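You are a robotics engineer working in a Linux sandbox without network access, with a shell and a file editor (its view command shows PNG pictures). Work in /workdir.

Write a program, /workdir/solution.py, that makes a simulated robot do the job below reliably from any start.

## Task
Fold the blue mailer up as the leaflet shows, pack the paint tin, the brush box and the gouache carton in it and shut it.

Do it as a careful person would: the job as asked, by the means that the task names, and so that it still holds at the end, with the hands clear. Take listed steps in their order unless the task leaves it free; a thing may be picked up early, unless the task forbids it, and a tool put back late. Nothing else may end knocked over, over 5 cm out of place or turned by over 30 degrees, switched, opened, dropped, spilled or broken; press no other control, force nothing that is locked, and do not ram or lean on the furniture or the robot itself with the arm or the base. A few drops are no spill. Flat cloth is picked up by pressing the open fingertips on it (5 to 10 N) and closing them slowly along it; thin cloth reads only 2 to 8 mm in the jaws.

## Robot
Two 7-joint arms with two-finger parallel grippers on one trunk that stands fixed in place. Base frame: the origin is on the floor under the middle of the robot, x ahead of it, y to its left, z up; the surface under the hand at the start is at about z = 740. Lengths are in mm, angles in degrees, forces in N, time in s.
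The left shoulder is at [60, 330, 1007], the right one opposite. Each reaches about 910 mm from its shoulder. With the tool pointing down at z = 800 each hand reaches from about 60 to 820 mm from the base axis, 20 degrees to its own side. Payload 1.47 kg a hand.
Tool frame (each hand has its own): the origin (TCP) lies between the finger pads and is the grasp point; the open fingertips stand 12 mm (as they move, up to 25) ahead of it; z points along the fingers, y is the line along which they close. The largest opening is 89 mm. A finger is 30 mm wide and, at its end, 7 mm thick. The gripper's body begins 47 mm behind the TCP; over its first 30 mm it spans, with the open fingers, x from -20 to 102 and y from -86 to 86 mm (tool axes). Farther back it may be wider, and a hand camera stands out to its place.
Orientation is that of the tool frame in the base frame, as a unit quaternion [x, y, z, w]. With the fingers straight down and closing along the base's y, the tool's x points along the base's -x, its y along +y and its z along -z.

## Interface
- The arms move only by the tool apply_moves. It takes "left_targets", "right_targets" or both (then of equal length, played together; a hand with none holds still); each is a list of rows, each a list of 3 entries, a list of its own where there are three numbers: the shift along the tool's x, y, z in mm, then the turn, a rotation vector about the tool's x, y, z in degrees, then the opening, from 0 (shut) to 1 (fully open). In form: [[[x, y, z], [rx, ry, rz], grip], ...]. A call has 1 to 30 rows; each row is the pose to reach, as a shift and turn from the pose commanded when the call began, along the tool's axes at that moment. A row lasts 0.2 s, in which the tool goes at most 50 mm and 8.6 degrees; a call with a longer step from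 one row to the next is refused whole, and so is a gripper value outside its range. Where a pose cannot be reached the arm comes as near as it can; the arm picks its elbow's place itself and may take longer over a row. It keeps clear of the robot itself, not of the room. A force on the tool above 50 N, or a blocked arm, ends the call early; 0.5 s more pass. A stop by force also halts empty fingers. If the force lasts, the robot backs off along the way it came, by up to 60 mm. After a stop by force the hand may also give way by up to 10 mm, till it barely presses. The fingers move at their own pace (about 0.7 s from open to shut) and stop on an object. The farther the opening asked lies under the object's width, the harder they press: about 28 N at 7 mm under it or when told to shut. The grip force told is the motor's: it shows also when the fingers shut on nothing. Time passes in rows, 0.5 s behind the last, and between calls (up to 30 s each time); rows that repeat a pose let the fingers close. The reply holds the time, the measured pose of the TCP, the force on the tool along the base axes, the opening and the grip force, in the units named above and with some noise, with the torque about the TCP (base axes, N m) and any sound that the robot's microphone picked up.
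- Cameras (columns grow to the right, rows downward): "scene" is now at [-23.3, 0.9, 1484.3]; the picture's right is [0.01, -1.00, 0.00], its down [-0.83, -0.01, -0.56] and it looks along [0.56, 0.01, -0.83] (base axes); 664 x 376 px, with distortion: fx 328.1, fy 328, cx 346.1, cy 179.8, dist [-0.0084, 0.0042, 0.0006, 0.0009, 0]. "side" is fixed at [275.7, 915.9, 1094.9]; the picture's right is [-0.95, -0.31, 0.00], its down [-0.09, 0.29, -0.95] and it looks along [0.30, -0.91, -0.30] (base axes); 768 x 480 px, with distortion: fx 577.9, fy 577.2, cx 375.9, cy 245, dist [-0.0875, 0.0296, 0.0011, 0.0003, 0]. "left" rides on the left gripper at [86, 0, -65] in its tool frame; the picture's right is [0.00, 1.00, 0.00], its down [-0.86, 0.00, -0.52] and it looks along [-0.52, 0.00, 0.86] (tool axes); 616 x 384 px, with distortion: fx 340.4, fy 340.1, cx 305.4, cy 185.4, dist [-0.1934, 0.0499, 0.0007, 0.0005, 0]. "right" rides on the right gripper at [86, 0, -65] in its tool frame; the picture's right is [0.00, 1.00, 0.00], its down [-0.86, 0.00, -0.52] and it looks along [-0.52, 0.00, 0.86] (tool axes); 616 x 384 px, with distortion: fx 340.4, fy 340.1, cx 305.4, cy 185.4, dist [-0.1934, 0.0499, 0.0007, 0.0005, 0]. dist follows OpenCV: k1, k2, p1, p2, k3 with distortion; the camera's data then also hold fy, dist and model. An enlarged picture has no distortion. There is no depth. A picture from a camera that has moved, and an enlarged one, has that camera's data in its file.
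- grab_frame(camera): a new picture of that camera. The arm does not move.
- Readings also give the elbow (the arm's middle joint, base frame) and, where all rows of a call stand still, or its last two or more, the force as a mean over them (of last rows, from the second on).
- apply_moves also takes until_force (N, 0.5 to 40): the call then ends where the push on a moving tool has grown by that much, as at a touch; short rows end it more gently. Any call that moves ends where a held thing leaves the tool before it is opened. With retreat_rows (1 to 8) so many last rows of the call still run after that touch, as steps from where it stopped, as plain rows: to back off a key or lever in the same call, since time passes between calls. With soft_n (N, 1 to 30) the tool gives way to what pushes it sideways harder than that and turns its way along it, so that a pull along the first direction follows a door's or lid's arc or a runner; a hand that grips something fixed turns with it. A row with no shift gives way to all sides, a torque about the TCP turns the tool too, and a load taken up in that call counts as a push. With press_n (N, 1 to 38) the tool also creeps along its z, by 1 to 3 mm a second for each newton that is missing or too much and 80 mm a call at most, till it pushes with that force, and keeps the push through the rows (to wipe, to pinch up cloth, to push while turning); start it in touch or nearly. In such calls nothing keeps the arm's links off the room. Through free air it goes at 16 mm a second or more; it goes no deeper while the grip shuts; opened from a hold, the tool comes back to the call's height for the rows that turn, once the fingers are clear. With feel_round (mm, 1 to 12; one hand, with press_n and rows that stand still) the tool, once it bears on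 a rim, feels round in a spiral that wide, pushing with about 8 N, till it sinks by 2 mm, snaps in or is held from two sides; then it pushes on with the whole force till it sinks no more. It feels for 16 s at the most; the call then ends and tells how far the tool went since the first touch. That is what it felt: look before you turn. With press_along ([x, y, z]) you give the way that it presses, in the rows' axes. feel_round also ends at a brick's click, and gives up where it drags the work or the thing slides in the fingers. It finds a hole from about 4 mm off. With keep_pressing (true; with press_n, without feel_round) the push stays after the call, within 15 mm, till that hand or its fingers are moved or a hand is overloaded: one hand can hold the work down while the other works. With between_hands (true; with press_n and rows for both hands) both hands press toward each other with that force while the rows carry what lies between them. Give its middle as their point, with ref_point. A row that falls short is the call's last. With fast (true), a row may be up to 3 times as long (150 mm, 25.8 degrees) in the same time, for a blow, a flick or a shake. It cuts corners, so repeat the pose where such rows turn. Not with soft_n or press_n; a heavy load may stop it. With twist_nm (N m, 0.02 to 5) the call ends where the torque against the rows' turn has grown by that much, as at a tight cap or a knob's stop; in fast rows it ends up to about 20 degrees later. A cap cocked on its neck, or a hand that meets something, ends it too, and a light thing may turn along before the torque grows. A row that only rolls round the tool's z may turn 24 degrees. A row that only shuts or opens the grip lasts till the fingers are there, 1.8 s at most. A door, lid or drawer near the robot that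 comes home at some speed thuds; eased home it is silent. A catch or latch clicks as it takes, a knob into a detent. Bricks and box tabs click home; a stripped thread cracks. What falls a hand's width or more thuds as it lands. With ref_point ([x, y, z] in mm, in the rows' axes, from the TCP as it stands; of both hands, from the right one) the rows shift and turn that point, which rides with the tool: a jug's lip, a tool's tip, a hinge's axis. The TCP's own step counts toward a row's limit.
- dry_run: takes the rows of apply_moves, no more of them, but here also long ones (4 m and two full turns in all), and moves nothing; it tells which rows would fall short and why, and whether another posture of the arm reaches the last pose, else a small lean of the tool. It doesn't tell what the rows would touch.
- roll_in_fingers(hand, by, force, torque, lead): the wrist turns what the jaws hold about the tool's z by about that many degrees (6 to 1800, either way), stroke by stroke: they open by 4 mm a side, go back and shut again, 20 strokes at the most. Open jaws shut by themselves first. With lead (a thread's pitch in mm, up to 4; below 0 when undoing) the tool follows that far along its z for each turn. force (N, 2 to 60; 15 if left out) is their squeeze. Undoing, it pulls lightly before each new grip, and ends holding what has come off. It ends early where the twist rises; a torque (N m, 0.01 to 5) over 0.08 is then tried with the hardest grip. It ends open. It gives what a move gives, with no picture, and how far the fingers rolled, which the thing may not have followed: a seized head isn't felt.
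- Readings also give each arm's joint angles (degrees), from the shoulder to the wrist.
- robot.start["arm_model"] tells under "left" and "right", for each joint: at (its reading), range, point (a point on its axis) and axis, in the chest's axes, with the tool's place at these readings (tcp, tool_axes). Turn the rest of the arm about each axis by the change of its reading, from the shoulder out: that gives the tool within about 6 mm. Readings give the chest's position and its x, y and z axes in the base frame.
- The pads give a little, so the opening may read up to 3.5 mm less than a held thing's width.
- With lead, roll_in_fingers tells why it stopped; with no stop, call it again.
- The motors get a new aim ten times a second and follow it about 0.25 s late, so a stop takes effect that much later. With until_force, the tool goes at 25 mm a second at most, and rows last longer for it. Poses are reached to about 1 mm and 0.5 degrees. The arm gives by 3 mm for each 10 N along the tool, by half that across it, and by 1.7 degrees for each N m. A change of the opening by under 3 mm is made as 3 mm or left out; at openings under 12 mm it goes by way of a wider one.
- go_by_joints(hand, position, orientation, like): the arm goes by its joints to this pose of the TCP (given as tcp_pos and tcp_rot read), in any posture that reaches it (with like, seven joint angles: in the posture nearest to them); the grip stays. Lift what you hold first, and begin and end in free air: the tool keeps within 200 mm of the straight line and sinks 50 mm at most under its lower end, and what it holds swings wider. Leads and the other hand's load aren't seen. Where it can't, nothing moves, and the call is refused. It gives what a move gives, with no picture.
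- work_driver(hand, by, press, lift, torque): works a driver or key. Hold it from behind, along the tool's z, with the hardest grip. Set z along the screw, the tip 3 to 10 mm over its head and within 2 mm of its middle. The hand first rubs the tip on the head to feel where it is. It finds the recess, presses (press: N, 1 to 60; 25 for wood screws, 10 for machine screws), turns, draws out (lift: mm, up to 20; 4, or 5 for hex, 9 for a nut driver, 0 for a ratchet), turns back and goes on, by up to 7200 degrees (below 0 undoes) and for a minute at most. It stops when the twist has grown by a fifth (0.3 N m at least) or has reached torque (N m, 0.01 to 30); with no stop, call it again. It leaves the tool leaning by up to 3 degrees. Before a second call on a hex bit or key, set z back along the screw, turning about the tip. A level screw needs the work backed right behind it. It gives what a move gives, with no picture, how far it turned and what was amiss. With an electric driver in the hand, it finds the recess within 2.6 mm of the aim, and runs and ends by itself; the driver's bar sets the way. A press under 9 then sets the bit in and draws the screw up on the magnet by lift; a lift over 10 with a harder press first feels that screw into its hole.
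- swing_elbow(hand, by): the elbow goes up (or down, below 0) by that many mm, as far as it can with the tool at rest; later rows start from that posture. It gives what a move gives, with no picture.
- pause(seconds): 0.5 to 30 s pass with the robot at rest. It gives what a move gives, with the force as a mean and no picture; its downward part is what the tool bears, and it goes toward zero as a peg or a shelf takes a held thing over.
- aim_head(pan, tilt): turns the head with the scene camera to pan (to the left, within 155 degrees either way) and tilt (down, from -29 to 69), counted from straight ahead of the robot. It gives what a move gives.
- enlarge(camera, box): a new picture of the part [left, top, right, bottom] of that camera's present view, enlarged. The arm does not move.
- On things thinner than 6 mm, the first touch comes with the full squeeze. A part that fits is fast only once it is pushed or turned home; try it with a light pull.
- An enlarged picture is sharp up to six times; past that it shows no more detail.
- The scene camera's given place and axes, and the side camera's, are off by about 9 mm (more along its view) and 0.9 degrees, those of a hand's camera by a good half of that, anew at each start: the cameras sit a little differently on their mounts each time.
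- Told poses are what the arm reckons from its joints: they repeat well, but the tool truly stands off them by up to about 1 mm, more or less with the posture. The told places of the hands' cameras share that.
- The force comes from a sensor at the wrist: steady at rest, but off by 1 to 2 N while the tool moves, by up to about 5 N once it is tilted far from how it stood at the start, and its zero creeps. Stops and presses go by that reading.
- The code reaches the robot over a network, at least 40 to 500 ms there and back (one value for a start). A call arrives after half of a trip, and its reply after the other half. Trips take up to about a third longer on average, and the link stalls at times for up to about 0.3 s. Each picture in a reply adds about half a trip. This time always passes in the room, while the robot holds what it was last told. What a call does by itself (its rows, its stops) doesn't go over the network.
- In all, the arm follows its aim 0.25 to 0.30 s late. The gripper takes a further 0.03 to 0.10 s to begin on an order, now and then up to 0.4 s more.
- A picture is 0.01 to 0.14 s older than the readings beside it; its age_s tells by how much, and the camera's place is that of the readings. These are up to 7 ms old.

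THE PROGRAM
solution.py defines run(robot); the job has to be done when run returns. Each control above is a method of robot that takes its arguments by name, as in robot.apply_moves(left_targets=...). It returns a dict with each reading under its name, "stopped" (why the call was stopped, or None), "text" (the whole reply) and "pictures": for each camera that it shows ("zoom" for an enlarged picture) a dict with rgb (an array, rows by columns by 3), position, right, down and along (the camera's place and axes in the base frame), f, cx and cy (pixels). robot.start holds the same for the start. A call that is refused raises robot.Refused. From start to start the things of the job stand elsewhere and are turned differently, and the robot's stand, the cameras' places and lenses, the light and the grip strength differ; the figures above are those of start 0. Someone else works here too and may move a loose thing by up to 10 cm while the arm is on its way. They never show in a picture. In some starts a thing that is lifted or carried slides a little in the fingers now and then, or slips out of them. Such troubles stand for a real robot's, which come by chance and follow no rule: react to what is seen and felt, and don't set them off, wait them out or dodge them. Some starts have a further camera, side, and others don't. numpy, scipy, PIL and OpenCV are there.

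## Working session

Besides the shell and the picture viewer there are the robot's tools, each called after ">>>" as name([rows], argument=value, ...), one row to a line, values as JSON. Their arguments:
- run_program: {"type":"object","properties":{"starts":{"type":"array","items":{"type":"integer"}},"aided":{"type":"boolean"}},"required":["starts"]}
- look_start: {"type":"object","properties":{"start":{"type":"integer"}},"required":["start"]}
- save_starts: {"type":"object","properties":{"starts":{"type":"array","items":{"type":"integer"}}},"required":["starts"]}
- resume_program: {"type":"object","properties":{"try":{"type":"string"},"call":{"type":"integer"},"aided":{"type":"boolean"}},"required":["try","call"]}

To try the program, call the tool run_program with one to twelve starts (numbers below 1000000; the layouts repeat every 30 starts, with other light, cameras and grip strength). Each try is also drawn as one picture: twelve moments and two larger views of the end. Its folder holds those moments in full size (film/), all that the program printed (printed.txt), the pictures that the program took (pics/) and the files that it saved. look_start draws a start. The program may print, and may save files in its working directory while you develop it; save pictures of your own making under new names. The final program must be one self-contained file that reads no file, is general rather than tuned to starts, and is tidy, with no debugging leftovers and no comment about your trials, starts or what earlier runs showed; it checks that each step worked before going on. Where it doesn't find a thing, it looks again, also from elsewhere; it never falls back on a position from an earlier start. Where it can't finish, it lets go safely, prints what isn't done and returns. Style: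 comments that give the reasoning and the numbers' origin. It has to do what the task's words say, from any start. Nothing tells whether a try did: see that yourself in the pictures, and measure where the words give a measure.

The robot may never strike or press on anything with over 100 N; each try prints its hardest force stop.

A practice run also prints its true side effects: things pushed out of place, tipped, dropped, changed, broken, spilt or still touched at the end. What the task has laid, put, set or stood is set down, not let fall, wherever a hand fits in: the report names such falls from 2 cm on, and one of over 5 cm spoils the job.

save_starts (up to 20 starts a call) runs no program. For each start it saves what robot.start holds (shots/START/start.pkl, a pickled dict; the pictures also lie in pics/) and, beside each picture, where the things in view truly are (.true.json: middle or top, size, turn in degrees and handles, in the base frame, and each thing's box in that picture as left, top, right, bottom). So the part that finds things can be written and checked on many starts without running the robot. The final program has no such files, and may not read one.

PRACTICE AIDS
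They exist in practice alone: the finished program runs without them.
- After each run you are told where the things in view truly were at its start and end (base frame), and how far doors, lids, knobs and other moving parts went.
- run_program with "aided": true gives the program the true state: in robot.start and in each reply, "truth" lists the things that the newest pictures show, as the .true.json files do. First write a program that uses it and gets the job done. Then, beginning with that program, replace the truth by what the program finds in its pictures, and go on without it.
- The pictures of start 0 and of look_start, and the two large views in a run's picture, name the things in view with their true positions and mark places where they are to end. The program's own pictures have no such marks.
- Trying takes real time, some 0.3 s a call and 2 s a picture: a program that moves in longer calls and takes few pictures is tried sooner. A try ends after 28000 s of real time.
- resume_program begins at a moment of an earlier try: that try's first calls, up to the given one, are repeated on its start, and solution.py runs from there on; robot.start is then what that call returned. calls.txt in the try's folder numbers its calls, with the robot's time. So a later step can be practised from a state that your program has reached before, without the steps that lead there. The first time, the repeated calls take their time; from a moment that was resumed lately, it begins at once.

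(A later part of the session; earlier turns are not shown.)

```bash
cd /workdir; cat src/2_bodies.py src/3_sight.py
```

```text
# -------------------------------------------------------------------- the mailer and the goods
# All sizes were measured on rectified pictures of the flat die-cut and of the goods.

CARD = 3.0
MID = CARD / 2           # the creases lie in the middle of the card
HALF_U, HALF_V = 102.5, 61.5     # from the middle of the base to its creases
WALL = 68.5              # the height of the front and back walls
EAR_U = 99.3             # the ears' creases
LID = 117.0              # the lid's depth
WING_U = 91.7            # the creases of the lid's wings
RIM = 72.5               # the top of a locked side wall


def die_cut():
    """name: (parent, a point of its crease, the way out from the crease, its flat outline)."""
    def whole(half):
        return half + [(-u, v) for u, v in half[::-1]]

    cut = {
        "base": (None, None, None, whole([(102.5, -61.5), (102.5, 61.5)])),
        "front": ("base", (0, -HALF_V), (0, -1),
                  whole([(0.1, -119), (8, -122.3), (11, -130), (100, -130), (100, -61.5)])),
        "back": ("base", (0, HALF_V), (0, 1), whole([(100, 61.5), (100, 130)])),
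        "lid": ("back", (0, HALF_V + WALL), (0, 1), whole([(92.3, 130), (92.3, 247)])),
        "flap": ("lid", (0, HALF_V + WALL + LID), (0, 1),
                 whole([(86.5, 247), (86.5, 291), (81.5, 303.5), (69, 309)]))}
    ear = [(99.3, 64.3), (153, 64.8), (156.2, 68), (156.2, 112.7), (131.7, 125.6), (99.3, 127.7)]
    wing = [(91.7, 132), (99.5, 133), (109.5, 137), (123.5, 147), (133.5, 158), (150.5, 183),
            (150.5, 220.4), (91.7, 241)]
    for side, hand in HAND.items():
        for name, parent, u, outline in (
                ("front ear", "front", EAR_U, [(u, -v) for u, v in ear]),
                ("back ear", "back", EAR_U, ear),
                ("wing", "lid", WING_U, wing),
                ("outer wall", "base", HALF_U, [(102.5, -62.3), (172, -62.3), (172, 62.3), (102.5, 62.3)]),
                ("wall top", f"{hand} outer wall", 172, [(172, -58.8), (178.7, -58.5), (178.7, 58.5), (172, 58.8)]),
                ("inner wall", f"{hand} wall top", 178.7, [(178.7, -58.5), (244.5, -55), (244.5, 55), (178.7, 58.5)])):
            cut[f"{hand} {name}"] = (parent, (side * u, 0), (side, 0), [(side * u, v) for u, v in outline])
    return cut


def ring(corners, spacing):
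    """Points round an outline, anticlockwise and at most that far apart."""
    corners = np.array(corners, float)
    if cv2.contourArea(corners.astype(np.float32), oriented=True) < 0:
        corners = corners[::-1]
    return np.vstack([np.linspace(a, b, math.ceil(np.linalg.norm(b - a) / spacing), endpoint=False)
                      for a, b in zip(corners, np.roll(corners, -1, axis=0))])


def at_height(points, w):
    return np.column_stack([points, np.full(len(points), w)])


class Body:
    """Something to be found in pictures: a colour, and faces that depend on named values."""

    def __init__(self, **values):
        self.values = values

    def __getitem__(self, name):
        return self.values[name]

    def but(self, changes):
        """A copy with some values changed."""
        copy = object.__new__(type(self))
        copy.__dict__ = {**self.__dict__, "values": {**self.values, **changes}}
        return copy

    @property
    def place(self):
        return Place(self["x"], self["y"], self["yaw"])

    def at(self, place):
        return self.but(dict(x=place.x, y=place.y, yaw=place.yaw))


class Mailer(Body):
    """Stiff panels joined by creases.  A panel's value is its fold, toward the inside."""

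    colour = "blue"
    CUT = die_cut()
    RINGS = {name: ring(panel[3], 9) for name, panel in CUT.items()}

    def __init__(self, x, y, yaw):
        super().__init__(x=x, y=y, yaw=yaw, **{name: 0.0 for name in self.CUT if name != "base"})

    def panels(self):
        """name: (R, t) that carry the flat panel to where it is."""
        place = self.place
        found = {"base": (place.R, place.origin)}
        for name, (parent, point, out, _) in self.CUT.items():
            if parent:
                R, t = found[parent]
                fold, crease = turned(vec(out[1], -out[0], 0), self[name]), vec(*point, MID)
                found[name] = (R @ fold, t + R @ (crease - fold @ crease))
        return found

    def faces(self, names=CUT):
        """Both faces of each panel, anticlockwise as seen from outside; the cut edges are brown."""
        return [face @ R.T + t for name, (R, t) in self.panels().items() if name in names
                for face in (at_height(self.RINGS[name], CARD), at_height(self.RINGS[name][::-1], 0))]

    def outline(self):
        return np.vstack([face[::2] for face in self.faces()[::2]])

    def balls(self):
        middles = [face.mean(axis=0) for face in self.faces()[::2]]
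        return at_height(np.vstack([self.outline(), middles]), 5)

    @property
    def slope(self):
        """The lid's direction: 0 is straight back, 90 upright and 180 shut."""
        return self["back"] + self["lid"]


class Good(Body):
    """A flat block.  z is the height of its middle, and sides tells whether more than its top
    shows its colour.  Rounded edges make it look smaller all round."""

    def __init__(self, name, colour, length, width, height, rounding=0.3):
        super().__init__(x=0.0, y=0.0, yaw=0.0, z=TABLE + height / 2, sides=colour != "white")
        self.name, self.colour = name, colour
        self.length, self.width, self.height = length, width, height
        self.shape = []
        half = vec(length, width, height) / 2 - rounding
        for axis in (2, 0, 1):
            i, j = (axis + 1) % 3, (axis + 2) % 3
            flat = ring([(-half[i], -half[j]), (half[i], -half[j]), (half[i], half[j]), (-half[i], half[j])], 5)
            for sign in (1, -1):
                self.shape.append(np.roll(at_height(flat[::sign], sign * half[axis]), i, axis=1))

    @property
    def middle(self):
        return vec(self["x"], self["y"], self["z"])

    def faces(self):
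        R = turned(UP, self["yaw"])
        return [face @ R.T + self.middle for face in self.shape[:6 if self["sides"] else 1]]


# ------------------------------------------------------------------------------------- sight

def tint(rgb, colour):
    """How much of a colour there is: as an amount that mixes linearly at edges, and as a share.

    rgb is relative to the table's colour, which takes out the light and the camera's cast.  The
    share does not depend on shade; it is about 1 on the thing and about 0 elsewhere.
    """
    r, g, b = cv2.split(rgb)
    level = (r + g + b) / 3 + 0.03
    if colour == "white":
        # Paper is a sixth brighter than the table and lacks its green.
        amount = np.minimum(np.minimum(r, g), b)
        return amount, amount + np.clip(4 * ((r + b) / 2 - g) / level, 0, 0.25)
    amount, none, full = {"blue": (b - r, 0.1, 0.55), "red": (r - g, 0.25, 0.8),
                          "green": (g - (r + b) / 2, 0.04, 0.22)}[colour]
    return amount, np.clip((amount / level - none) / (full - none), 0, 1)


def sample(image, pixels, outside=0):
    pixels = pixels.astype(np.float32)
    return cv2.remap(image, pixels[..., 0], pixels[..., 1], cv2.INTER_LINEAR,
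                     borderMode=cv2.BORDER_CONSTANT, borderValue=outside)


def table_grid(x, y, cell, z=TABLE):
    """A level grid of points over these ranges; rows run along x."""
    xs, ys = np.meshgrid(np.arange(*x, cell), np.arange(*y, cell), indexing="ij")
    return np.dstack([xs, ys, np.full(xs.shape, z)])


class View:
    """A picture with its camera, and with what the robot itself hides in it marked."""

    def __init__(self, camera, picture, mount, robot_balls):
        self.camera = camera
        self.raw = picture["rgb"].astype(np.float32)
        self.told = (np.array(picture["position"], float),
                     np.column_stack([picture["right"], picture["down"], picture["along"]]))
        self.focal = vec(picture["f"], picture.get("fy", picture["f"]))
        self.centre = vec(picture["cx"], picture["cy"])
        self.lens = np.array(picture.get("dist", np.zeros(5)), float)
        self.remount(mount)
        self.open = self.unhidden(robot_balls)
        self.balance(vec(1, 1, 1))

    def unhidden(self, balls):
        """1 where the line of sight passes all these balls by 3 mm, tried at every fourth pixel."""
        rows, columns = self.raw.shape[:2]
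        pixels = np.dstack(np.meshgrid(np.arange(1.5, columns, 4), np.arange(1.5, rows, 4)))
        flat = cv2.undistortPoints(((pixels - self.centre) / self.focal).reshape(-1, 1, 2), np.eye(3), self.lens)
        rays = at_height(flat[:, 0], 1) @ self.axes.T
        rays /= np.linalg.norm(rays, axis=1)[:, None]
        offsets = balls[:, :3] - self.position
        tangent = (offsets ** 2).sum(axis=1) - (balls[:, 3] + 3) ** 2
        apart = tangent > 25 ** 2                     # leaves out the camera's own bracket
        hidden = (rays @ offsets[apart].T > np.sqrt(tangent[apart])).any(axis=1)
        shown = cv2.resize(1 - hidden.reshape(pixels.shape[:2]).astype(np.float32), (columns, rows))
        shown[:3] = shown[-3:] = shown[:, :3] = shown[:, -3:] = 0
        return shown

    def remount(self, mount):
        """Correct the told camera by a shift and a turn along its own axes."""
        position, axes = self.told
        self.position = position + axes @ mount[:3]
        self.axes = axes @ Rotation.from_rotvec(np.radians(mount[3:])).as_matrix()

    def balance(self, table_colour):
        self.rgb = cv2.GaussianBlur(self.raw, (0, 0), 0.7) / table_colour.astype(np.float32)
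        self.tints = {}

    def table_colour(self):
        """The commonest hue on the table top is the table's own."""
        pixels = self.project(table_grid((400, 850), (-450, 550), 6))
        smooth = cv2.GaussianBlur(self.raw, (0, 0), 1.5)
        colours = sample(smooth, pixels)[sample(self.open, pixels) > 0.99] + 1
        r, g, b = np.log(colours).T
        hue = np.column_stack([(b - r) / 3, g - (r + b) / 2])
        # Whatever the cast, the blue card and the goods are far more colourful than the table.
        pale = (np.abs(hue[:, 0] + 0.05) < 0.13) & (np.abs(hue[:, 1] - 0.05) < 0.08)
        middle = np.median(hue[pale], axis=0)
        for reach in (0.06, 0.04, 0.03):
            near = np.linalg.norm(hue - middle, axis=1) < reach
            middle = hue[near].mean(axis=0)
        return np.median(colours[near], axis=0)

    def tint(self, colour):
        if colour not in self.tints:
            self.tints[colour] = tint(self.rgb, colour)
        return self.tints[colour]

    def depth(self, points):
        return np.maximum((points - self.position) @ self.axes[:, 2], 20)

    def project(self, points):
        xy = ((points - self.position) @ self.axes[:, :2]) / self.depth(points)[..., None]
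        xy = np.clip(xy, -2.5, 2.5)
        x, y = xy[..., 0], xy[..., 1]
        k1, k2, p1, p2, k3 = self.lens
        r2 = x * x + y * y
        radial = 1 + r2 * (k1 + r2 * (k2 + r2 * k3))
        bent = np.stack([x * radial + 2 * p1 * x * y + p2 * (r2 + 2 * x * x),
                         y * radial + 2 * p2 * x * y + p1 * (r2 + 2 * y * y)], axis=-1)
        return self.centre + self.focal * bent

    def shown(self, faces):
        """The indices of the faces turned to the camera."""
        found = []
        for i, face in enumerate(faces):
            n = len(face) // 3
            if np.cross(face[n] - face[0], face[2 * n] - face[0]) @ (self.position - face[0]) > 0:
                found.append(i)
        return found

    def silhouette(self, faces):
        mask = np.zeros(self.open.shape, np.uint8)
        for i in self.shown(faces):
            cv2.fillPoly(mask, [np.round(self.project(faces[i]) * 8).astype(np.int32)], 1, shift=3)
        return mask

    def hide(self, faces):
        """Mark what lies behind these faces as unseen."""
        self.open = self.open * (1 - cv2.dilate(self.silhouette(faces), np.ones((7, 7))))
        return self

    def rim(self, faces):
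        """The pieces of the faces' outlines that bound the silhouette and are in plain view.

        Returns the indices of each piece's two ends among all points, and its outward normal.
        """
        firsts = np.cumsum([0] + [len(face) for face in faces])
        pairs = [np.column_stack([index, np.roll(index, -1)]) for index in
                 (np.arange(firsts[i], firsts[i + 1]) for i in self.shown(faces))]
        pairs = np.vstack(pairs + [np.zeros((0, 2), int)])
        ends = self.project(np.vstack(faces))[pairs]
        middle, along = ends.mean(axis=1), ends[:, 1] - ends[:, 0]
        length = np.linalg.norm(along, axis=1)
        normal = along[:, ::-1] * (-1, 1) / np.maximum(length, 1e-6)[:, None]
        if not len(pairs):
            return pairs, normal
        mask = self.silhouette(faces).astype(np.float32)
        probe = middle[:, None] + normal[:, None] * vec(-3, 2, 4, 7)[:, None]
        inside = sample(mask, probe)
        keep = ((length > 1.5) & (inside[:, 0] > 0.5) & (inside[:, 1:].max(axis=1) < 0.5)
                & (sample(self.open, probe).min(axis=1) > 0.99))
        return pairs[keep], normal[keep]

    def edges(self, colour, pixels, normals, reach):
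        """How far along each normal the colour ends, in pixels; NaN where it does not."""
        amount, share = self.tint(colour)
        offsets = np.arange(-reach - 3, reach + 3.1, 0.5)
        line = pixels[:, None] + normals[:, None] * offsets[:, None]
        aside = 1.5 * normals[:, None, ::-1] * (-1, 1)
        amount, share = (sum(sample(image, line + k * aside) for k in (-1, 0, 1)) / 3
                         for image in (amount, share))
        fall = amount[:, 4:-8] - amount[:, 8:-4]
        sound = ((share[:, :-12] - share[:, 12:] > (0.1 if colour == "white" else 0.4))
                 & (sample(self.open, line)[:, 6:-6] > 0.99))
        offsets = offsets[6:-6]
        best = np.argmax(fall * sound * np.exp(-(offsets / reach) ** 2 / 2), axis=1)
        rows = np.arange(len(best))[:, None]
        near = np.clip(best[:, None] + np.arange(-3, 4), 0, len(offsets) - 1)
        weight = np.maximum(fall[rows, near] - fall[rows, best[:, None]] / 2, 0) + 1e-9
        found = (weight * offsets[near]).sum(axis=1) / weight.sum(axis=1)
        return np.where(sound[rows[:, 0], best] & (fall[rows[:, 0], best] > 0.02), found, np.nan)


Fit = namedtuple("Fit", "body support doubt")

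NEAR, FAR, VERY_FAR = (4, 3, 2.5, 2.5), (12, 8, 5, 3, 2.5, 2.5), (25, 20, 12, 8, 5, 3, 2.5, 2.5)
MOUNT_SPREAD = vec(8, 8, 8, 0.8, 0.8, 0.8)      # how far a camera may sit off its told place


def fit(body, views, spread, reaches, mounts=None):
    """Move a body's outline onto the edges of its colour, by robust least squares.

    spread gives the values that may change, each with how far it is likely to be off.  reaches
    are the mm within which edges are sought, round by round.  With mounts, those cameras'
    corrections are fitted too, in place.  The result tells the share of the outline that lies on
    an edge, and how uncertain each value is.
    """
    names, cameras = list(spread), list(mounts or ())
    scale = np.concatenate([[spread[name] for name in names]] + [MOUNT_SPREAD for _ in cameras])
    values = expected = np.concatenate([[body[name] for name in names]] + [mounts[camera] for camera in cameras])

    def pixels(values):
        faces = body.but(dict(zip(names, values))).faces()
        points = np.vstack(faces)
        for view in views:
            if view.camera in cameras:
                view.remount(values[len(names) + 6 * cameras.index(view.camera):][:6])
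        return faces, points, [view.project(points) for view in views]

    for reach in reaches:
        nudged = [pixels(values + 0.01 * row)[2] for row in np.eye(len(values))]
        faces, points, now = pixels(values)
        slopes, misses = [np.zeros((0, len(values)))], [np.zeros(0)]
        for k, view in enumerate(views):
            pairs, normals = view.rim(faces)
            if len(pairs):
                middle = now[k][pairs].mean(axis=1)
                size = view.depth(points[pairs[:, 0]]) / view.focal[0]          # mm per pixel
                found = view.edges(body.colour, middle, normals, max(3, round(reach / np.median(size))))
                moves = [((other[k][pairs].mean(axis=1) - middle) * normals).sum(axis=1) for other in nudged]
                misses.append(found * size)
                slopes.append(np.array(moves).T * size[:, None] / 0.01)
        slopes, misses = np.vstack(slopes), np.concatenate(misses)
        seen = ~np.isnan(misses)
        A, b, step = slopes[seen], misses[seen], np.zeros(len(values))
        for _ in range(4):
            # Neighbouring pieces share their errors, so each counts as good to 2 mm only.
            weight = (1 + ((b - A @ step) / (reach / 3)) ** 2) ** -2 / 2 ** 2
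            normal = A.T @ (A * weight[:, None]) + np.diag(scale ** -2.0)
            step = np.linalg.solve(normal, A.T @ (weight * b) + (expected - values) / scale ** 2)
        values = values + step
    pixels(values)
    for i, camera in enumerate(cameras):
        mounts[camera] = values[len(names) + 6 * i:][:6]
    support = (np.abs(b - A @ step) < 1.8).sum() / max(len(misses), 20)
    doubt = dict(zip(names, np.sqrt(np.diag(np.linalg.inv(normal)))))
    return Fit(body.but(dict(zip(names, values))), support, doubt)


def search(body, view, x, y, turns, allowed=None):
    """The place within these ranges, at one of these yaws, where the body's colour matches best.

    Picture and silhouette are both laid flat on the table, where a shift of the body is nearly a
    shift of its silhouette.  Returns the body there, and its contrast with the band round it.
    """
    small = isinstance(body, Good)
    cell, half = (2, 100) if small else (4, 480)
    z = body["z"] + body.height / 2 if small else TABLE
    pixels = view.project(table_grid((x[0] - half, x[1] + half), (y[0] - half, y[1] + half), cell, z))
    known = sample(view.open, pixels)
    share = sample(view.tint(body.colour)[1], pixels) * known
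    stencil = view.project(table_grid((body["x"] - half, body["x"] + half),
                                      (body["y"] - half, body["y"] + half), cell, z))
    best = (-1, body)
    for yaw in turns:
        inner = sample(view.silhouette(body.but(dict(yaw=yaw)).faces()).astype(np.float32), stencil)
        band = cv2.dilate(inner, np.ones((9, 9))) - inner
        means = []
        for mask in (inner, band):
            count = cv2.matchTemplate(known, mask, cv2.TM_CCORR)
            means.append(cv2.matchTemplate(share, mask, cv2.TM_CCORR) / np.maximum(count, 1))
            means.append(count / max(mask.sum(), 1))
        # What is mostly hidden must not win on the strength of a small part.
        score = (means[0] - means[2]) * np.minimum(1, 1.5 * np.minimum(means[1], means[3]))
        centres = table_grid((x[0], x[1] + 2 * cell), (y[0], y[1] + 2 * cell), cell)
        if allowed:
            score = score * allowed(centres[:score.shape[0], :score.shape[1]])
        i, j = np.unravel_index(np.argmax(score), score.shape)
        if score[i, j] > best[0]:
            best = (score[i, j], body.but(dict(x=centres[i, j, 0], y=centres[i, j, 1], yaw=float(yaw))))
    return best[1], best[0]


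def cover(body, view):
    """The area within a body's silhouette that has its colour, less the area that has not (mm2)."""
    inside = view.silhouette(body.faces()) > 0
    size = view.depth(body.place.origin) / view.focal[0]
    return ((2 * view.tint(body.colour)[1][inside] - 1) * view.open[inside]).sum() * size ** 2


def scan(start, view, spread):
    """Try each of the spread's values over a wide range, for what covers most of the colour."""
    body, steps = start, np.linspace(-3, 3, 19)
    for name in list(spread) * 2:
        tries = [body.but({name: start[name] + spread[name] * step}) for step in steps]
        body = tries[np.argmax([cover(other, view) for other in tries] - 40 * steps ** 2)]
    return body


class Room:
    """The table top from the head camera: where it ends, and what else stands on it."""

    CELL, X, Y = 5, (100, 1300), (-800, 1000)

    def __init__(self, views, box):
        self.grid = table_grid(self.X, self.Y, self.CELL)
        shown, bare, card = np.zeros((3, *self.grid.shape[:2]), bool)
        for view in views:               # the arms hide other parts in each
            pixels = view.project(self.grid)
            r, g, b = cv2.split(np.log(sample(cv2.GaussianBlur(view.rgb, (0, 0), 1.2), pixels) + 0.01))
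            seen = sample(view.open, pixels) > 0.99
            shown |= seen
            # Shadows shift the table's hue between blue and red, but leave its green.
            bare |= seen & (np.abs(b - r) < 0.25) & (np.abs(g - (r + b) / 2 - 0.01) < 0.037)
            card |= sample(view.silhouette(box.faces()).astype(np.float32), pixels) > 0
        bare = cv2.morphologyEx(bare.astype(np.uint8), cv2.MORPH_OPEN, np.ones((5, 5)))
        card = cv2.dilate(card.astype(np.uint8), np.ones((5, 5)))
        _, labels, sizes, _ = cv2.connectedComponentsWithStats(bare | card)
        top = bare * (labels == 1 + np.argmax(sizes[1:, cv2.CC_STAT_AREA]))
        table = cv2.fillConvexPoly(np.zeros_like(top), cv2.convexHull(cv2.findNonZero(top)), 1)
        self.inside = self.CELL * (cv2.distanceTransform(table, cv2.DIST_L2, 5)
                                   - cv2.distanceTransform(1 - table, cv2.DIST_L2, 5))
        # Shadows on the wall can pass for table, so the nearer estimates of its right end count.
        self.right_end = self.Y[0] + self.CELL * np.percentile(np.argmax(table[65:130], axis=1), 75)
        taken = shown & (self.inside > 20) & (bare == 0) & (card == 0)
        self.taken = cv2.morphologyEx(taken.astype(np.uint8), cv2.MORPH_OPEN, np.ones((7, 7)))
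        self.free = self.CELL * (cv2.distanceTransform(1 - self.taken, cv2.DIST_L2, 5)
                                 - cv2.distanceTransform(self.taken, cv2.DIST_L2, 5))
        # One picture tells no heights: what hides the table's far edge is taken to be tall.
        count, labels = cv2.connectedComponents(self.taken)
        far = (self.inside < 30) & (self.grid[..., 0] > 800)
        tall = np.isin(labels, [label for label in range(1, count) if (far & (labels == label)).sum() > 40])
        self.low = (self.inside > 0) & (cv2.dilate(tall.astype(np.uint8), np.ones((9, 9))) == 0)
        points = self.grid[::8, ::8]
        self.balls = np.vstack([at_height(points[cells[::8, ::8] > 0] + UP * w, 30)
                                for cells, top in ((self.taken, 60), (tall, 420)) for w in range(0, top + 1, 60)])

    def lookup(self, image, points):
        cells = np.round((points[..., :2] - (self.X[0], self.Y[0])) / self.CELL).astype(int)
        cells = np.clip(cells, 0, np.array(image.shape) - 1)
        return image[cells[..., 0], cells[..., 1]]


def viewpoint(target, azimuth, lean, distance):
    """The hand that shows its camera a target, from that side and leaning away by so much.

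    The camera sits at (86, 0, -65) in the tool and looks 31 degrees inward.  The fingers fill the
    foot of its picture, so the target is put 12 degrees above the middle.
    """
    out = vec(cos(azimuth), sin(azimuth), 0)
    camera = target + distance * (out * sin(19 + lean) + UP * cos(19 + lean))
    return BASE.pose(BASE.local(camera), -out * sin(lean) - UP * cos(lean), out, None, (86, 0, -65))


class Eyes:
    """Takes pictures, with each camera's mounting error and colour cast taken out."""

    def __init__(self, rig):
        self.rig = rig
        self.mounts = {camera: np.zeros(6) for camera in ("scene", "left", "right")}
        self.colours = {}
        self.head = None                  # the head camera's whole view, to aim enlargements by

    def view(self, camera, picture):
        view = View(camera, picture, self.mounts[camera],
                    np.vstack([self.rig.balls(side) for side in HAND]))
        if camera not in self.colours:
            self.colours[camera] = view.table_colour()
        view.balance(self.colours[camera])
        return view

    def grab(self, camera):
        view = self.view(camera, self.rig.call("grab_frame", camera=camera)["pictures"][camera])
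        if camera == "scene":
            self.head = view
        return view

    def close_up(self, points, margin=45):
        """The head camera's view of these points, enlarged."""
        self.head.remount(self.mounts["scene"])
        pixels = self.head.project(points)
        size = vec(*self.head.raw.shape[1::-1])
        low, high = pixels.min(axis=0), pixels.max(axis=0)
        margin *= self.head.focal[0] / self.head.depth(points).mean()
        half = size * np.clip(((high - low + 2 * margin) / size).max(), 0.2, 0.99) / 2
        middle = np.clip((low + high) / 2, half, size - half)
        box = [int(c) for c in (*(middle - half), *(middle + half))]
        return self.view("scene", self.rig.call("enlarge", camera="scene", box=box)["pictures"]["zoom"])
```

```bash
cd /workdir; cat src/4_job.py
```

```text
# --------------------------------------------------------------------- keeping track of the work

PLACE_SPREAD = dict(x=15, y=15, yaw=6)
MAILER_SPREAD = {**PLACE_SPREAD, **{name: 4 for name in Mailer.CUT if name != "base"}}       # creases creep

# Where the mailer is to lie for a piece of work: the place that suits the arms best, the side of
# the hand that holds it, the points (u, v) that the work comes low over, and a function that
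# gives the other hand's ways at a place.
Station = namedtuple("Station", "wish holder low ways")


class Hold(namedtuple("Hold", "side place facing", defaults=[LEFT])):
    """A hand on the front wall, near its own end of it; facing is its camera's side."""

    def pose(self, angle=90, r=46, gap=None, lift=0):
        """With the wall folded by that angle, and the fingertips r from its crease."""
        out = vec(0, -cos(angle), sin(angle))
        return self.place.pose(vec(68 * self.side, -HALF_V, MID + lift) + r * out, -out,
                               vec(self.facing, 0, 0), gap)

    def approach(self, angle):
        near = self.pose(angle, 95, 60)
        return [shifted(near, 40 * UP), near, self.pose(angle, 43, 60)]


class Job:
    """What is known of the mailer and the room, and which hand holds the mailer."""

    def __init__(self, robot):
        self.rig = Rig(robot)
        self.eyes = Eyes(self.rig)
        self.box = self.room = self.held = None
        self.locked = set()              # the sides whose walls are locked
        self.places = {}                 # the place chosen for each station

    @property
    def front_at_rest(self):
        """The head camera sees the front wall edge on, so its angle is better known than seen."""
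        return 90 if self.locked else 58

    def expect(self, folds):
        self.box = self.box.but(folds)

    def look(self, folds=None, states=({},)):
        """Fit the mailer to a new picture.  It is in one of these states (sets of folds); the
        folds given, each with its spread, are in doubt and are sought widely."""
        folds, box = folds or {}, self.box
        for again in (False, True):
            if again:                    # it has been moved: search all round
                wide = self.eyes.grab("scene")
                for reach, turn in ((200, 60), (40, 10)):
                    box, _ = search(box, wide, box["x"] + vec(-reach, reach), box["y"] + vec(-reach, reach),
                                    box["yaw"] + np.linspace(-turn, turn, 13))
            view = self.eyes.close_up(np.vstack([box.but(state).outline() for state in states]))
            merit = partial(cover, view=view)
            guess = max((scan(box.but(state), view, folds) for state in states), key=merit)
            # A far search can latch on to a panel's cut edge, and a near one can fall short.
            found = max((fit(guess, [view], {**MAILER_SPREAD, **folds}, reaches) for reaches in (NEAR, FAR)),
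                        key=lambda found: merit(found.body))
            if found.support > 0.7:
                self.box = found.body
                return self.box
        raise Trouble("the mailer does not look as it should")

    def true_up(self, side, looks, spread, reaches):
        """Use the mailer, a large target of known size, to find how the head's camera and one
        hand's sit on their mounts.  Returns a wide view with that arm out of its parking place.

        A camera's offset shows when its hand turns, and its skew when the hand shifts or leans.
        """
        rig, eyes = self.rig, self.eyes
        views = [eyes.close_up(self.box.outline())]
        for azimuth, lean, aside in looks:
            for distance in (380, 330, 280):
                pose = viewpoint(self.box.place.world((0, 40, 0)) + (0, aside, 0), azimuth, lean, distance)
                if rig.plan(side, [pose]).score > 0:
                    rig.fly(side, pose)
                    rig.pause(0.5)
                    views.append(eyes.grab(HAND[side]))
                    break
        wide = eyes.grab("scene")
        rig.park(side)
        mounts = {view.camera: eyes.mounts[view.camera] for view in views}
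        found = fit(self.box, views, spread, reaches, mounts)
        if found.support < 0.75 or max(found.doubt["x"], found.doubt["y"]) > 2:
            raise Trouble("the cameras disagree about the mailer")
        eyes.mounts.update(mounts)
        self.box = found.body
        return wide

    def confirm(self, place):
        """A last look before a contact, since someone may have moved the mailer meanwhile."""
        shift, turn = self.look().place.apart(place)
        if shift > 5 or turn > 2.5:
            raise Trouble(f"the mailer is {shift:.0f} mm and {turn:.0f} degrees off its place")

    def room_at(self, place, shape):
        """How far points (u, v, w) of the mailer keep from other things and from the robot's
        stand, and its base from the table's edge."""
        points = place.world(shape)
        base = place.world([(u, v, 0) for u in (-HALF_U, HALF_U) for v in (-HALF_V, HALF_V)])
        return min(self.room.lookup(self.room.free, points).min(), points[:, 0].min() - 175,
                   self.room.lookup(self.room.inside, base).min() + 15)

    def shape(self):
        return self.box.place.local(self.box.outline())

    def choose_place(self, station):
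        """The place nearest to the wished one with room round it and in the arms' joints."""
        wish, holder, low, ways = station
        shape, arms = np.vstack([self.shape(), at_height(low, 0)]), self.rig.arms
        places = [Place(wish.x + dx, wish.y + dy, wish.yaw + turn) for dx in range(-120, 121, 15)
                  for dy in range(-90, 121, 30) for turn in (-14, -7, 0, 7, 14)]
        costs = [place.apart(wish) @ vec(1, 5) + 15 * max(0, 25 - self.room_at(place, shape)) for place in places]
        best = (np.inf, wish)
        for i in np.argsort(costs)[:25]:
            if costs[i] < best[0]:
                hold = Hold(holder, places[i])
                holding = arms[holder].plan(hold.approach(68) + [hold.pose()])
                if holding.postures is None:
                    continue
                balls = arms[holder].balls(holding.postures[-1], 0)
                scores = [holding.score] + [arms[-holder].plan(way, balls).score for way in ways(places[i])]
                best = min(best, (costs[i] + 15 * max(0, 8 - min(scores)), places[i]), key=lambda pair: pair[0])
        return best[1]

    def path(self, goal):
        """Places on the way to a goal, bent aside so that the mailer brushes nothing."""
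        here, shape = self.box.place, self.shape()
        start = vec(here.x, here.y, here.yaw)
        change = vec(goal.x - here.x, goal.y - here.y, wrap(goal.yaw - here.yaw))

        def places(bend):
            return [Place(*(start + change * t + 4 * t * (1 - t) * vec(*bend)))
                    for t in np.linspace(0, 1, 13)]

        def cost(bend):
            tight = [max(0, 20 - self.room_at(place, shape)) for place in places(bend)]
            return np.linalg.norm(bend) + 10 * sum(tight)

        return places(min(itertools.product((0, -30, -60, -90), (0, -40, 40, 80), (0, -15, 15)), key=cost))

    def carrying(self, hold):
        """The way of a hand that slides the mailer to its place, with the front a little raised."""
        angle = min(self.front_at_rest + 20, 90)
        return [hold._replace(place=place).pose(angle, 49) for place in self.path(hold.place)] + [hold.pose()]

    def taking(self, hold):
        """The way of a hand to the front wall, and on with it."""
        here = hold._replace(place=self.box.place)
        return here.approach(min(self.front_at_rest + 13, 90)) + self.carrying(hold)

    def hold(self, station):
        """Have the mailer at a station, held by its upright front wall."""
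        if station.wish not in self.places:
            self.places[station.wish] = self.choose_place(station)
        rig, hold = self.rig, Hold(station.holder, self.places[station.wish])
        if self.held and self.held.side != hold.side:
            # The mailer changes hands where the new one is to hold it, if the old one gets there.
            side, bring = self.held.side, self.held._replace(place=hold.place)
            postures = rig.arms[side].follow(rig.read(side, "joint angles"), self.carrying(bring))
            if postures is not None and rig.arms[side].rate(postures) > 0:
                self.carry(bring)
            self.leave_wall()
        if self.held:
            if self.held != hold:
                self.carry(hold)
            return
        self.look()
        if rig.plan(hold.side, self.taking(hold)).score < 0:       # then the other hand brings it
            self.take_wall(max((Hold(-hold.side, hold.place, facing) for facing in HAND),
                               key=lambda other: rig.plan(other.side, self.taking(other)).score))
            self.leave_wall()
            self.look()
        self.take_wall(hold)

    def take_wall(self, hold):
        rig, side, place = self.rig, hold.side, self.box.place
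        way = self.taking(hold)
        rig.park(-side)
        rig.fly(side, *way)
        rig.go(side, way[1])
        self.confirm(place)
        rig.go(side, way[2], STAY, step=20)
        rig.grip(side, "the front wall", CARD)
        self.carry(hold)

    def carry(self, hold):
        self.rig.park(-hold.side)
        way = self.carrying(hold)
        self.held = None
        self.rig.go(hold.side, *way, step=25, turn=6)
        self.held = hold
        self.box = self.box.at(hold.place).but({"front": 90})
        self.confirm(hold.place)

    def leave_wall(self):
        """Ease the wall back to where it rests, so that it does not flick the mailer, and let go."""
        hold, self.held = self.held, None
        above, near, on = hold.approach(min(self.front_at_rest + 13, 90))
        self.rig.go(hold.side, on._replace(gap=None), turn=6)
        self.rig.release(hold.side, 60)
        self.rig.go(hold.side, near, above)
        self.expect({"front": self.front_at_rest})
        self.rig.park(hold.side)

    def let_go(self):
        """After trouble: open the hands, draw them back along their fingers, and park them."""
        rig = self.rig

        def withdraw(side):
            if self.held and self.held.side == side:
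                self.leave_wall()
            elif rig.spot(side)[2] < TABLE + 220 and not rig.parked(side):
                pinching = side in rig.holds
                rig.release(side, min(rig.opening(side) + 25, FULL) if pinching else rig.opening(side))
                back = shifted(rig.told[side], -70 * rig.told[side].R[:, 2])
                rig.go(side, back, shifted(back, 40 * UP), step=20)

        holder = self.held.side if self.held else LEFT
        for action, side in itertools.product((withdraw, rig.park), (-holder, holder)):
            try:
                action(side)
            except Trouble as trouble:
                print(f"While letting go: {trouble}")
        self.held = None
```

```bash
cd /workdir; cat src/5_fold.py
```

```text
# ------------------------------------------------------------------------------ folding the tray

def survey(job):
    """Find the flat mailer, and what else is on the table."""
    rig, eyes = job.rig, job.eyes
    wide = [eyes.grab("scene")]                  # each picture shows what an arm hides in another
    rig.call("aim_head", pan=3, tilt=54)
    for side in (RIGHT, LEFT):
        rig.park(side)
    wide.append(eyes.grab("scene"))
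    box, contrast = search(Mailer(500, 150, -90), wide[-1], (250, 750), (-200, 550), range(-180, 180, 10))
    if contrast < 0.4:
        raise Trouble("the mailer is not to be seen")
    job.box = fit(box, wide[-1:], PLACE_SPREAD, VERY_FAR).body
    job.room = Room(wide, job.box)
    rig.things = lambda: [job.box.balls(), job.room.balls]
    wide.append(job.true_up(LEFT, ((95, 15, 60), (10, 0, 0), (-85, -5, -60)), dict(x=30, y=30, yaw=5), VERY_FAR))
    for view in wide:
        view.remount(eyes.mounts["scene"])
    job.room = Room(wide, job.box)
    rig.arms[RIGHT].bound = min(rig.arms[RIGHT].bound, job.room.right_end + 45)


def fold_front(job):
    """One hand bears on the base.  The other pushes its shut fingertips against the front wall's
    edge, lifts that by friction, and sweeps the wall over."""
    rig = job.rig
    if job.look({"front": 20})["front"] > 42:
        return
    place = job.box.place

    def bearing(u, toward, lean, facing, w):
        # It leans out of the other hand's way, and bears on the long edge of the lower fingertip.
        out = vec(sin(toward), cos(toward), 0)
        return place.pose((u, 35, w), -out * sin(lean) + DOWN * cos(lean), facing * np.cross(UP, out), 0,
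                          (0, PAD * facing, TIP))

    def pushing(u, facing, v, w, lean=0):
        return place.pose((u, v, w), vec(0, sin(lean), -cos(lean)), vec(facing, 0, 0), 0,
                          (0, -PAD * facing, TIP))

    def sweep(u, facing, table, radius=57):
        # The arc stays under the wall's edge; at its end the hand leans, to clear the wall's top.
        return [pushing(u, facing, -HALF_V - np.interp(a, (20, 50), (radius, 57)) * cos(a) - MID * sin(a),
                        table + np.interp(a, (40, 70), (61, 58)) * sin(a), np.interp(a, (50, 90), (0, 25)))
                for a in range(0, 106, 5)]

    def folding(u, facing):
        push = partial(pushing, u, facing)
        return ([push(-142, 85), push(-142, 25), push(-138, 0)] + sweep(u, facing, 0)[7::7]
                + [push(-110, 62, 25), push(-135, 62, 20), push(-140, 105, 15)])

    best = (-15,)
    for side, u, facing in itertools.product(HAND, (45, -45), (1, -1)):
        fold = rig.arms[side].plan(folding(u, facing))
        if fold.score > best[0]:
            swept = np.vstack([rig.arms[side].balls(q, 0) for q in fold.postures[2:-1]])
            for stance in ((-90 * side, 8, -side), (-90 * side, 25, -side), (-45 * side, 25, -side),
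                           (0, 15, 1), (0, 15, -1)):
                bear = rig.arms[-side].plan([bearing(u, *stance, w) for w in (70, 3)], swept)
                if min(bear.score, fold.score) - stance[1] / 15 > best[0]:
                    best = (min(bear.score, fold.score) - stance[1] / 15, side, u, facing, stance, swept)
    if len(best) == 1:
        raise Trouble("the mailer lies out of reach")
    _, folder, u, facing, stance, swept = best
    holder = -folder
    bear, push = partial(bearing, u, *stance), partial(pushing, u, facing)

    rig.move({side: [jaws(0)] for side in HAND})
    way = folding(u, facing)
    rig.fly(folder, *way)
    rig.go(folder, way[1])
    rig.fly(holder, bear(70), bear(3), other=swept)
    rig.go(holder, bear(25))
    job.confirm(place)
    rig.move({holder: [bear(10), STAY, STAY], folder: [push(-138, 7)]})
    unloaded = {side: rig.read(side, "force") for side in HAND}
    rig.touch(holder, bear(-12))
    rig.touch(folder, push(-138, -15))
    table = place.local(rig.spot(folder))[2]
    # Friction is 0.45, and the edge takes 3.5 N to lift: so it is pushed with 14 N.  The holder
    # pulls against half of that, and the table takes the rest.
    holding = {holder: unloaded[holder] + place.R @ (0, 7, 28)}
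    rig.exert(holding)
    rig.go(folder, push(-136, table - 1), push(-125, table - 1), STAY, STAY, step=2.5)
    rig.exert({**holding, folder: unloaded[folder] + place.R @ (0, -14, 2)})
    told = rig.told[folder]
    arc = sweep(u, facing, table, -HALF_V - place.local(told.p)[1] - PAD)
    rig.go(folder, *arc[1:9], step=2.5)
    rig.go(folder, *arc[9:], *wait(3), step=6)
    rig.go(folder, *way[-3:-1], step=20)
    rig.go(holder, bear(30), bear(70))
    job.expect({"front": job.front_at_rest})
    rig.park(holder)
    rig.go(folder, way[-1])
    rig.park(folder)
    if job.look({"front": 20})["front"] < 42:
        raise Trouble(f"the front wall stands at {job.box['front']:.0f} degrees only")


def lid_axes(slope):
    """Along the lid away from its crease, and out of its inner face."""
    return vec(0, cos(slope), sin(slope)), vec(0, -sin(slope), cos(slope))


def on_lid(s, slope, back=90):
    """The point of the lid's middle line that is s from its crease."""
    return vec(0, HALF_V + WALL * cos(back), MID + WALL * sin(back)) + s * lid_axes(slope)[0]


def on_wing(place, side, at, slope, fold, r, slant, facing, gap=None):
    """Fingers astride a wing, their tips r out from its crease abreast of a point of the lid.

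    The hand slants toward the lid's far edge, and its camera faces that edge or (-1) the near one.
    """
    along, inward = lid_axes(slope)
    out = vec(side * cos(fold), 0, 0) + inward * sin(fold)
    return place.pose(at + (side * WING_U, 0, 0) + r * out, -out * cos(slant) - along * sin(slant),
                      facing * along, gap)


def drawn_back(pose, by):
    return shifted(pose, -by * pose.R[:, 2])


def steering(place, back, slope=None, fold=None, gap=None):
    """The left hand on the lid's wing.  The lid soon stands up, and stays above the back wall.

    The grip is near the lid's crease: twice as far out, the torque would prise the jaws open.
    """
    slope = np.interp(back, (0, 40, 110, 158), (0, 85, 90, 105)) if slope is None else slope
    fold = np.interp(back, (15, 45), (40, 0)) if fold is None else fold
    return on_wing(place, LEFT, on_lid(42, slope, back), slope, fold, 19, 15, 1, gap)


BACK_STATION = Station(Place(450, 245, -66), RIGHT, [(-240, 130), (-240, 260)], lambda place: [
    [shifted(steering(place, 0), place.R @ (-90, 0, 80))] + [steering(place, back) for back in (0, 40, 110, 158)]])


def fold_back(job):
    """The back wall has no free edge, so it is steered by the lid's left wing.

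    To stay upright it has to be folded to 158 degrees.
    """
    rig = job.rig
    job.hold(BACK_STATION)
    flat, half, upright = ({"back": back, "lid": lid, "left back ear": ears, "right back ear": ears}
                           for back, lid, ears in ((0, 0, 0), (42, 28, 0), (86, -10, -20)))
    hold, box = job.held, job.look({"back": 10, "lid": 10, "left wing": 15}, (flat, half, upright))
    if box["back"] > 78:
        return
    place = box.place
    pinch = partial(steering, place)

    def scoop(gap, by=(0, 0, 0)):
        # The lower finger's pad stays where the wing is to come to lie, 40 degrees up.
        return shifted(pinch(0, gap=gap), place.R @ (by + max(gap / 2 - MID, 0) * vec(sin(40), 0, cos(40))))

    rising = [pinch(back) for back in np.linspace(min(box["back"] + 5, 110), 110, 22)]
    over = [pinch(back) for back in np.linspace(116, 158, 8)]
    if box["back"] < 20:
        # The holder lifts the whole sheet, and lays its wing down on the lower finger.
        rig.fly(LEFT, scoop(40, (-90, 0, 80)), scoop(40), *rising[::3], over[-1])
        rig.move({RIGHT: [hold.pose(job.front_at_rest + 3, lift=60)], LEFT: [scoop(40, (-90, 0, -2))]})
        rig.go(LEFT, scoop(40, (-25, 0, -2)), step=15)
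        rig.move({RIGHT: [hold.pose(95, 45)], LEFT: [scoop(40)]}, step=10)
        rig.go(LEFT, scoop(27), scoop(18), STAY, scoop(0)._replace(gap=None))
    else:
        start = pinch(box["back"], box.slope, box["left wing"], 45)
        rig.fly(LEFT, drawn_back(start, 90), start, *rising[::3], over[-1])
        rig.move({RIGHT: [hold.pose(95, 45)], LEFT: [drawn_back(start, 60), start, STAY]}, step=20)
    rig.grip(LEFT, "the lid's wing", CARD)
    job.expect({"back": 60, "lid": 0})
    rig.go(LEFT, *rising, STAY, turn=6)
    rig.go(RIGHT, hold.pose(57, 45))                # out of the way of the lid
    rig.go(LEFT, *over, STAY, STAY, turn=6)
    # The arm gives under the crease's force: make up for it, but stay under 28 N.
    crease = over[-1].R.T @ (place.world(on_lid(0, 0, 158) + (-WING_U, 0, 0)) - over[-1].p)
    for _ in range(2):
        rig.pause(4)
        short = place.local(rig.spot(LEFT, crease))[2] - on_lid(0, 0, 158)[2]
        more = min(short, 0.8 * (28 - rig.read(LEFT, "force")[2]))
        if more > 1:
            rig.go(LEFT, shifted(rig.told[LEFT], more * DOWN), STAY, step=4)
    rig.pause(4)
    # On the way back the wing is bent the other way, which takes out the set that it got.
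    rig.go(LEFT, pinch(135, 100, 0), pinch(120, 95, 0), pinch(105, 85, 0), pinch(90, 76, -25), *wait(1.2),
           pinch(90, 78, 0), STAY)
    rig.go(RIGHT, hold.pose())
    rig.release(LEFT, 50)
    rig.go(LEFT, drawn_back(rig.told[LEFT], 110))
    if job.look({"back": 5, "lid": 6, "left wing": 8}, (half, upright))["back"] < 78:
        raise Trouble(f"the back wall stands at {job.box['back']:.0f} degrees only")


def leaning(place, side, u, v, w, lean, gap=0):
    """A hand that leans outward, with its jaws across a side wall and its camera to the front.

    The point, with u counted toward that side, is the tip of the inner finger's back.
    """
    return place.pose((side * u, v, w), vec(-side * sin(lean), 0, -cos(lean)), vec(0, -1, 0), gap,
                      (0, side * (gap / 2 + PAD), tip_ahead(gap)))


def ear_way(place, side, wall):
    """In behind an ear, round its upright crease to 125 degrees, and out again."""
    end, behind = (1, -54) if wall == "back" else (-1, -26)      # folding the back wall bent its ears back
    return [leaning(place, side, EAR_U + out, end * (HALF_V + MID - inward), w, 46) for out, inward, w in (
        (100, behind, 90), (100, behind, 50), (70, behind, 17), (36, behind, 17),
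        (40, -10, 17), (35, 17, 17), (19, 33, 17), (1, 40, 17), (-15, 44, 17), (-32, 44, 17),
        (20, 40, 17), (100, 40, 60))]


def side_way(place, side):
    """Under a side flap, up with it, and over with its inner wall: three lists of poses."""
    def finger(u, w, lean=50, gap=0):
        return leaning(place, side, u, -15, w, lean, gap)

    under = [finger(275, 90), finger(275, 60), finger(270, 12), finger(232, 12)]
    up = [finger(HALF_U + 128 * cos(a) + MID * sin(a), MID + 128 * sin(a)) for a in range(10, 91, 10)]
    # On the way over, the hand rights itself and opens, so that it comes down astride the wall.
    over = [finger(100 - 48 * sin(a), 75 + 48 * cos(a), 50 * (1 - a / 90), min(a, 75)) for a in range(0, 91, 15)]
    return under, up, over + [finger(55, 55, 0, 75), finger(55, 32, 0, 75)]


def pressing(place, side, w, lean=20, gap=None):
    """Astride a side wall.  Leaning back by 20 degrees, the hand has the edge of its palm on the
    wall's top when the fingertips are at w = 14."""
    return place.pose((99 * side, -35, w), vec(0, -sin(lean), -cos(lean)), vec(0, -1, 0), gap)


def side_station(side, wish):
    return Station(wish, -side, [(358 * side, -60), (358 * side, 30), (260 * side, 140)], lambda place: [
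        sum(side_way(place, side), [])[::3] + [pressing(place, side, 10)],
        *(ear_way(place, side, wall)[::3] for wall in ("back", "front"))])


SIDE_STATIONS = {LEFT: side_station(LEFT, Place(430, 230, -112)), RIGHT: side_station(RIGHT, Place(475, 300, -112))}


def fold_ears(job, side):
    """Folded to 135 degrees, an ear stays at about 80."""
    rig = job.rig
    job.hold(SIDE_STATIONS[side])
    ears = {wall: f"{HAND[side]} {wall} ear" for wall in ("back", "front")}
    rig.go(side, jaws(0))
    for wall, ear in ears.items():
        way = ear_way(job.box.place, side, wall)
        rig.fly(side, *way)
        rig.go(side, *way[1:4], STAY)
        rig.go(side, *way[4:-2], step=10)
        rig.pause(6)
        rig.go(side, *way[-2:])
        job.expect({ear: 80})
    rig.park(side)
    box = job.look({ear: 35 for ear in ears.values()})
    if min(box[ear] for ear in ears.values()) < 55:
        raise Trouble("an ear still stands out")


def roll_side(job, side):
    """Raise the outer wall and roll the inner one down over the ears; the hand ends astride both."""
    rig = job.rig
    level, place = job.held.pose(), job.box.place
    under, up, over = side_way(place, side)
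    rig.go(side, jaws(0))
    rig.fly(side, *under, *up[::4], *over[::2], pressing(place, side, 10))
    # The holder rolls the tray by 5 degrees about its far side, to let the finger under the flap.
    roll, pivot = turned(place.R[:, 1], -5 * side), place.world((-side * HALF_U, 0, 0))
    rig.move({side: under[1:3], -side: [Pose(pivot + roll @ (level.p - pivot), roll @ level.R, None)]})
    rig.go(side, under[3], step=20)
    rig.go(-side, level)
    rig.go(side, *up, STAY, step=15)
    rig.go(side, *over[:-2], STAY, step=12)
    rig.go(side, over[-2], STAY, over[-1], STAY, step=8)


def recapture_side(job, side):
    """Right a wall that has sprung open again with the outer finger, and then bring the inner
    finger down on its inner wall."""
    place, angle = job.box.place, job.box[f"{HAND[side]} outer wall"]

    def pushing(a, r=52, lean=50):
        gap = min(75, 50 / cos(lean) - PAD)
        return leaning(place, side, HALF_U + r * cos(a) + MID * sin(a) - (gap + PAD) * cos(lean), -15,
                       MID + r * sin(a) + (gap + PAD) * sin(lean), lean, gap)

    way = ([pushing(angle - 12, 150)] + [pushing(a) for a in np.linspace(angle - 15, 87, 6)]
           + [pushing(87, lean=lean) for lean in (40, 30, 20, 10, 0)] + side_way(place, side)[2][-1:])
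    job.rig.go(side, jaws(way[0].gap))
    job.rig.fly(side, *way[::2], pressing(place, side, 10))
    job.rig.go(side, *way[:-1], STAY, way[-1], STAY, step=8)


def lock_side(job, side):
    """Fold a side wall double and push its tabs home in the base's slots."""
    rig = job.rig
    job.hold(SIDE_STATIONS[side])
    panels = [f"{HAND[side]} {name}" for name in ("outer wall", "wall top", "inner wall")]
    flat, raised, curled, upright = (dict(zip(panels, folds))
                                     for folds in ((0, 0, 0), (50, 0, 0), (51, 45, 67), (90, 81, 99)))
    box = job.look({name: 8 for name in panels}, (flat, raised, curled, upright))
    press, clicks = partial(pressing, box.place, side), rig.clicks
    if box[panels[0]] > 80:                      # then its tabs have caught already, if only just
        clicks -= 2
        rig.go(side, jaws(30))
        rig.fly(side, press(120, 0), press(14))
        rig.go(side, press(25, 0), step=20)
    else:
        (recapture_side if box[panels[2]] > 35 else roll_side)(job, side)
    rig.go(side, jaws(30), STAY, jaws(18), STAY)
    for squeeze in (10, 7, 7):
        # Squeezed to its 9.5 mm, the double wall has its tabs over the slots.  They go in under
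        # 18 N on its top, and the fingers' friction takes up about as much again.
        rig.go(side, press(18), STAY, step=6, turn=5)
        rig.go(side, jaws(3), *wait(1), jaws(squeeze), *wait(0.6))
        for w in range(12, -24, -4):
            rig.go(side, press(w), STAY, step=2)
            if rig.read(side, "force")[2] > (20 if rig.clicks >= clicks + 2 else 38):
                break
        rig.go(side, press(15), STAY, step=5)
        rig.go(side, jaws(15))
        if rig.clicks >= clicks + 2:
            break
    rig.go(side, jaws(27), press(25, 0), turn=5)
    rig.go(side, *(shifted(press(25, 0), box.place.R @ by) for by in ((0, 0, 60), (50 * side, -20, 110))))
    rig.park(side)
    job.expect({f"{HAND[side]} front ear": 90, f"{HAND[side]} back ear": 90, "back": 88})
    if job.look({name: 5 for name in panels}, (curled, upright))[panels[0]] < 80 or rig.clicks < clicks + 2:
        raise Trouble("the tabs did not click home")
    job.locked.add(side)
```

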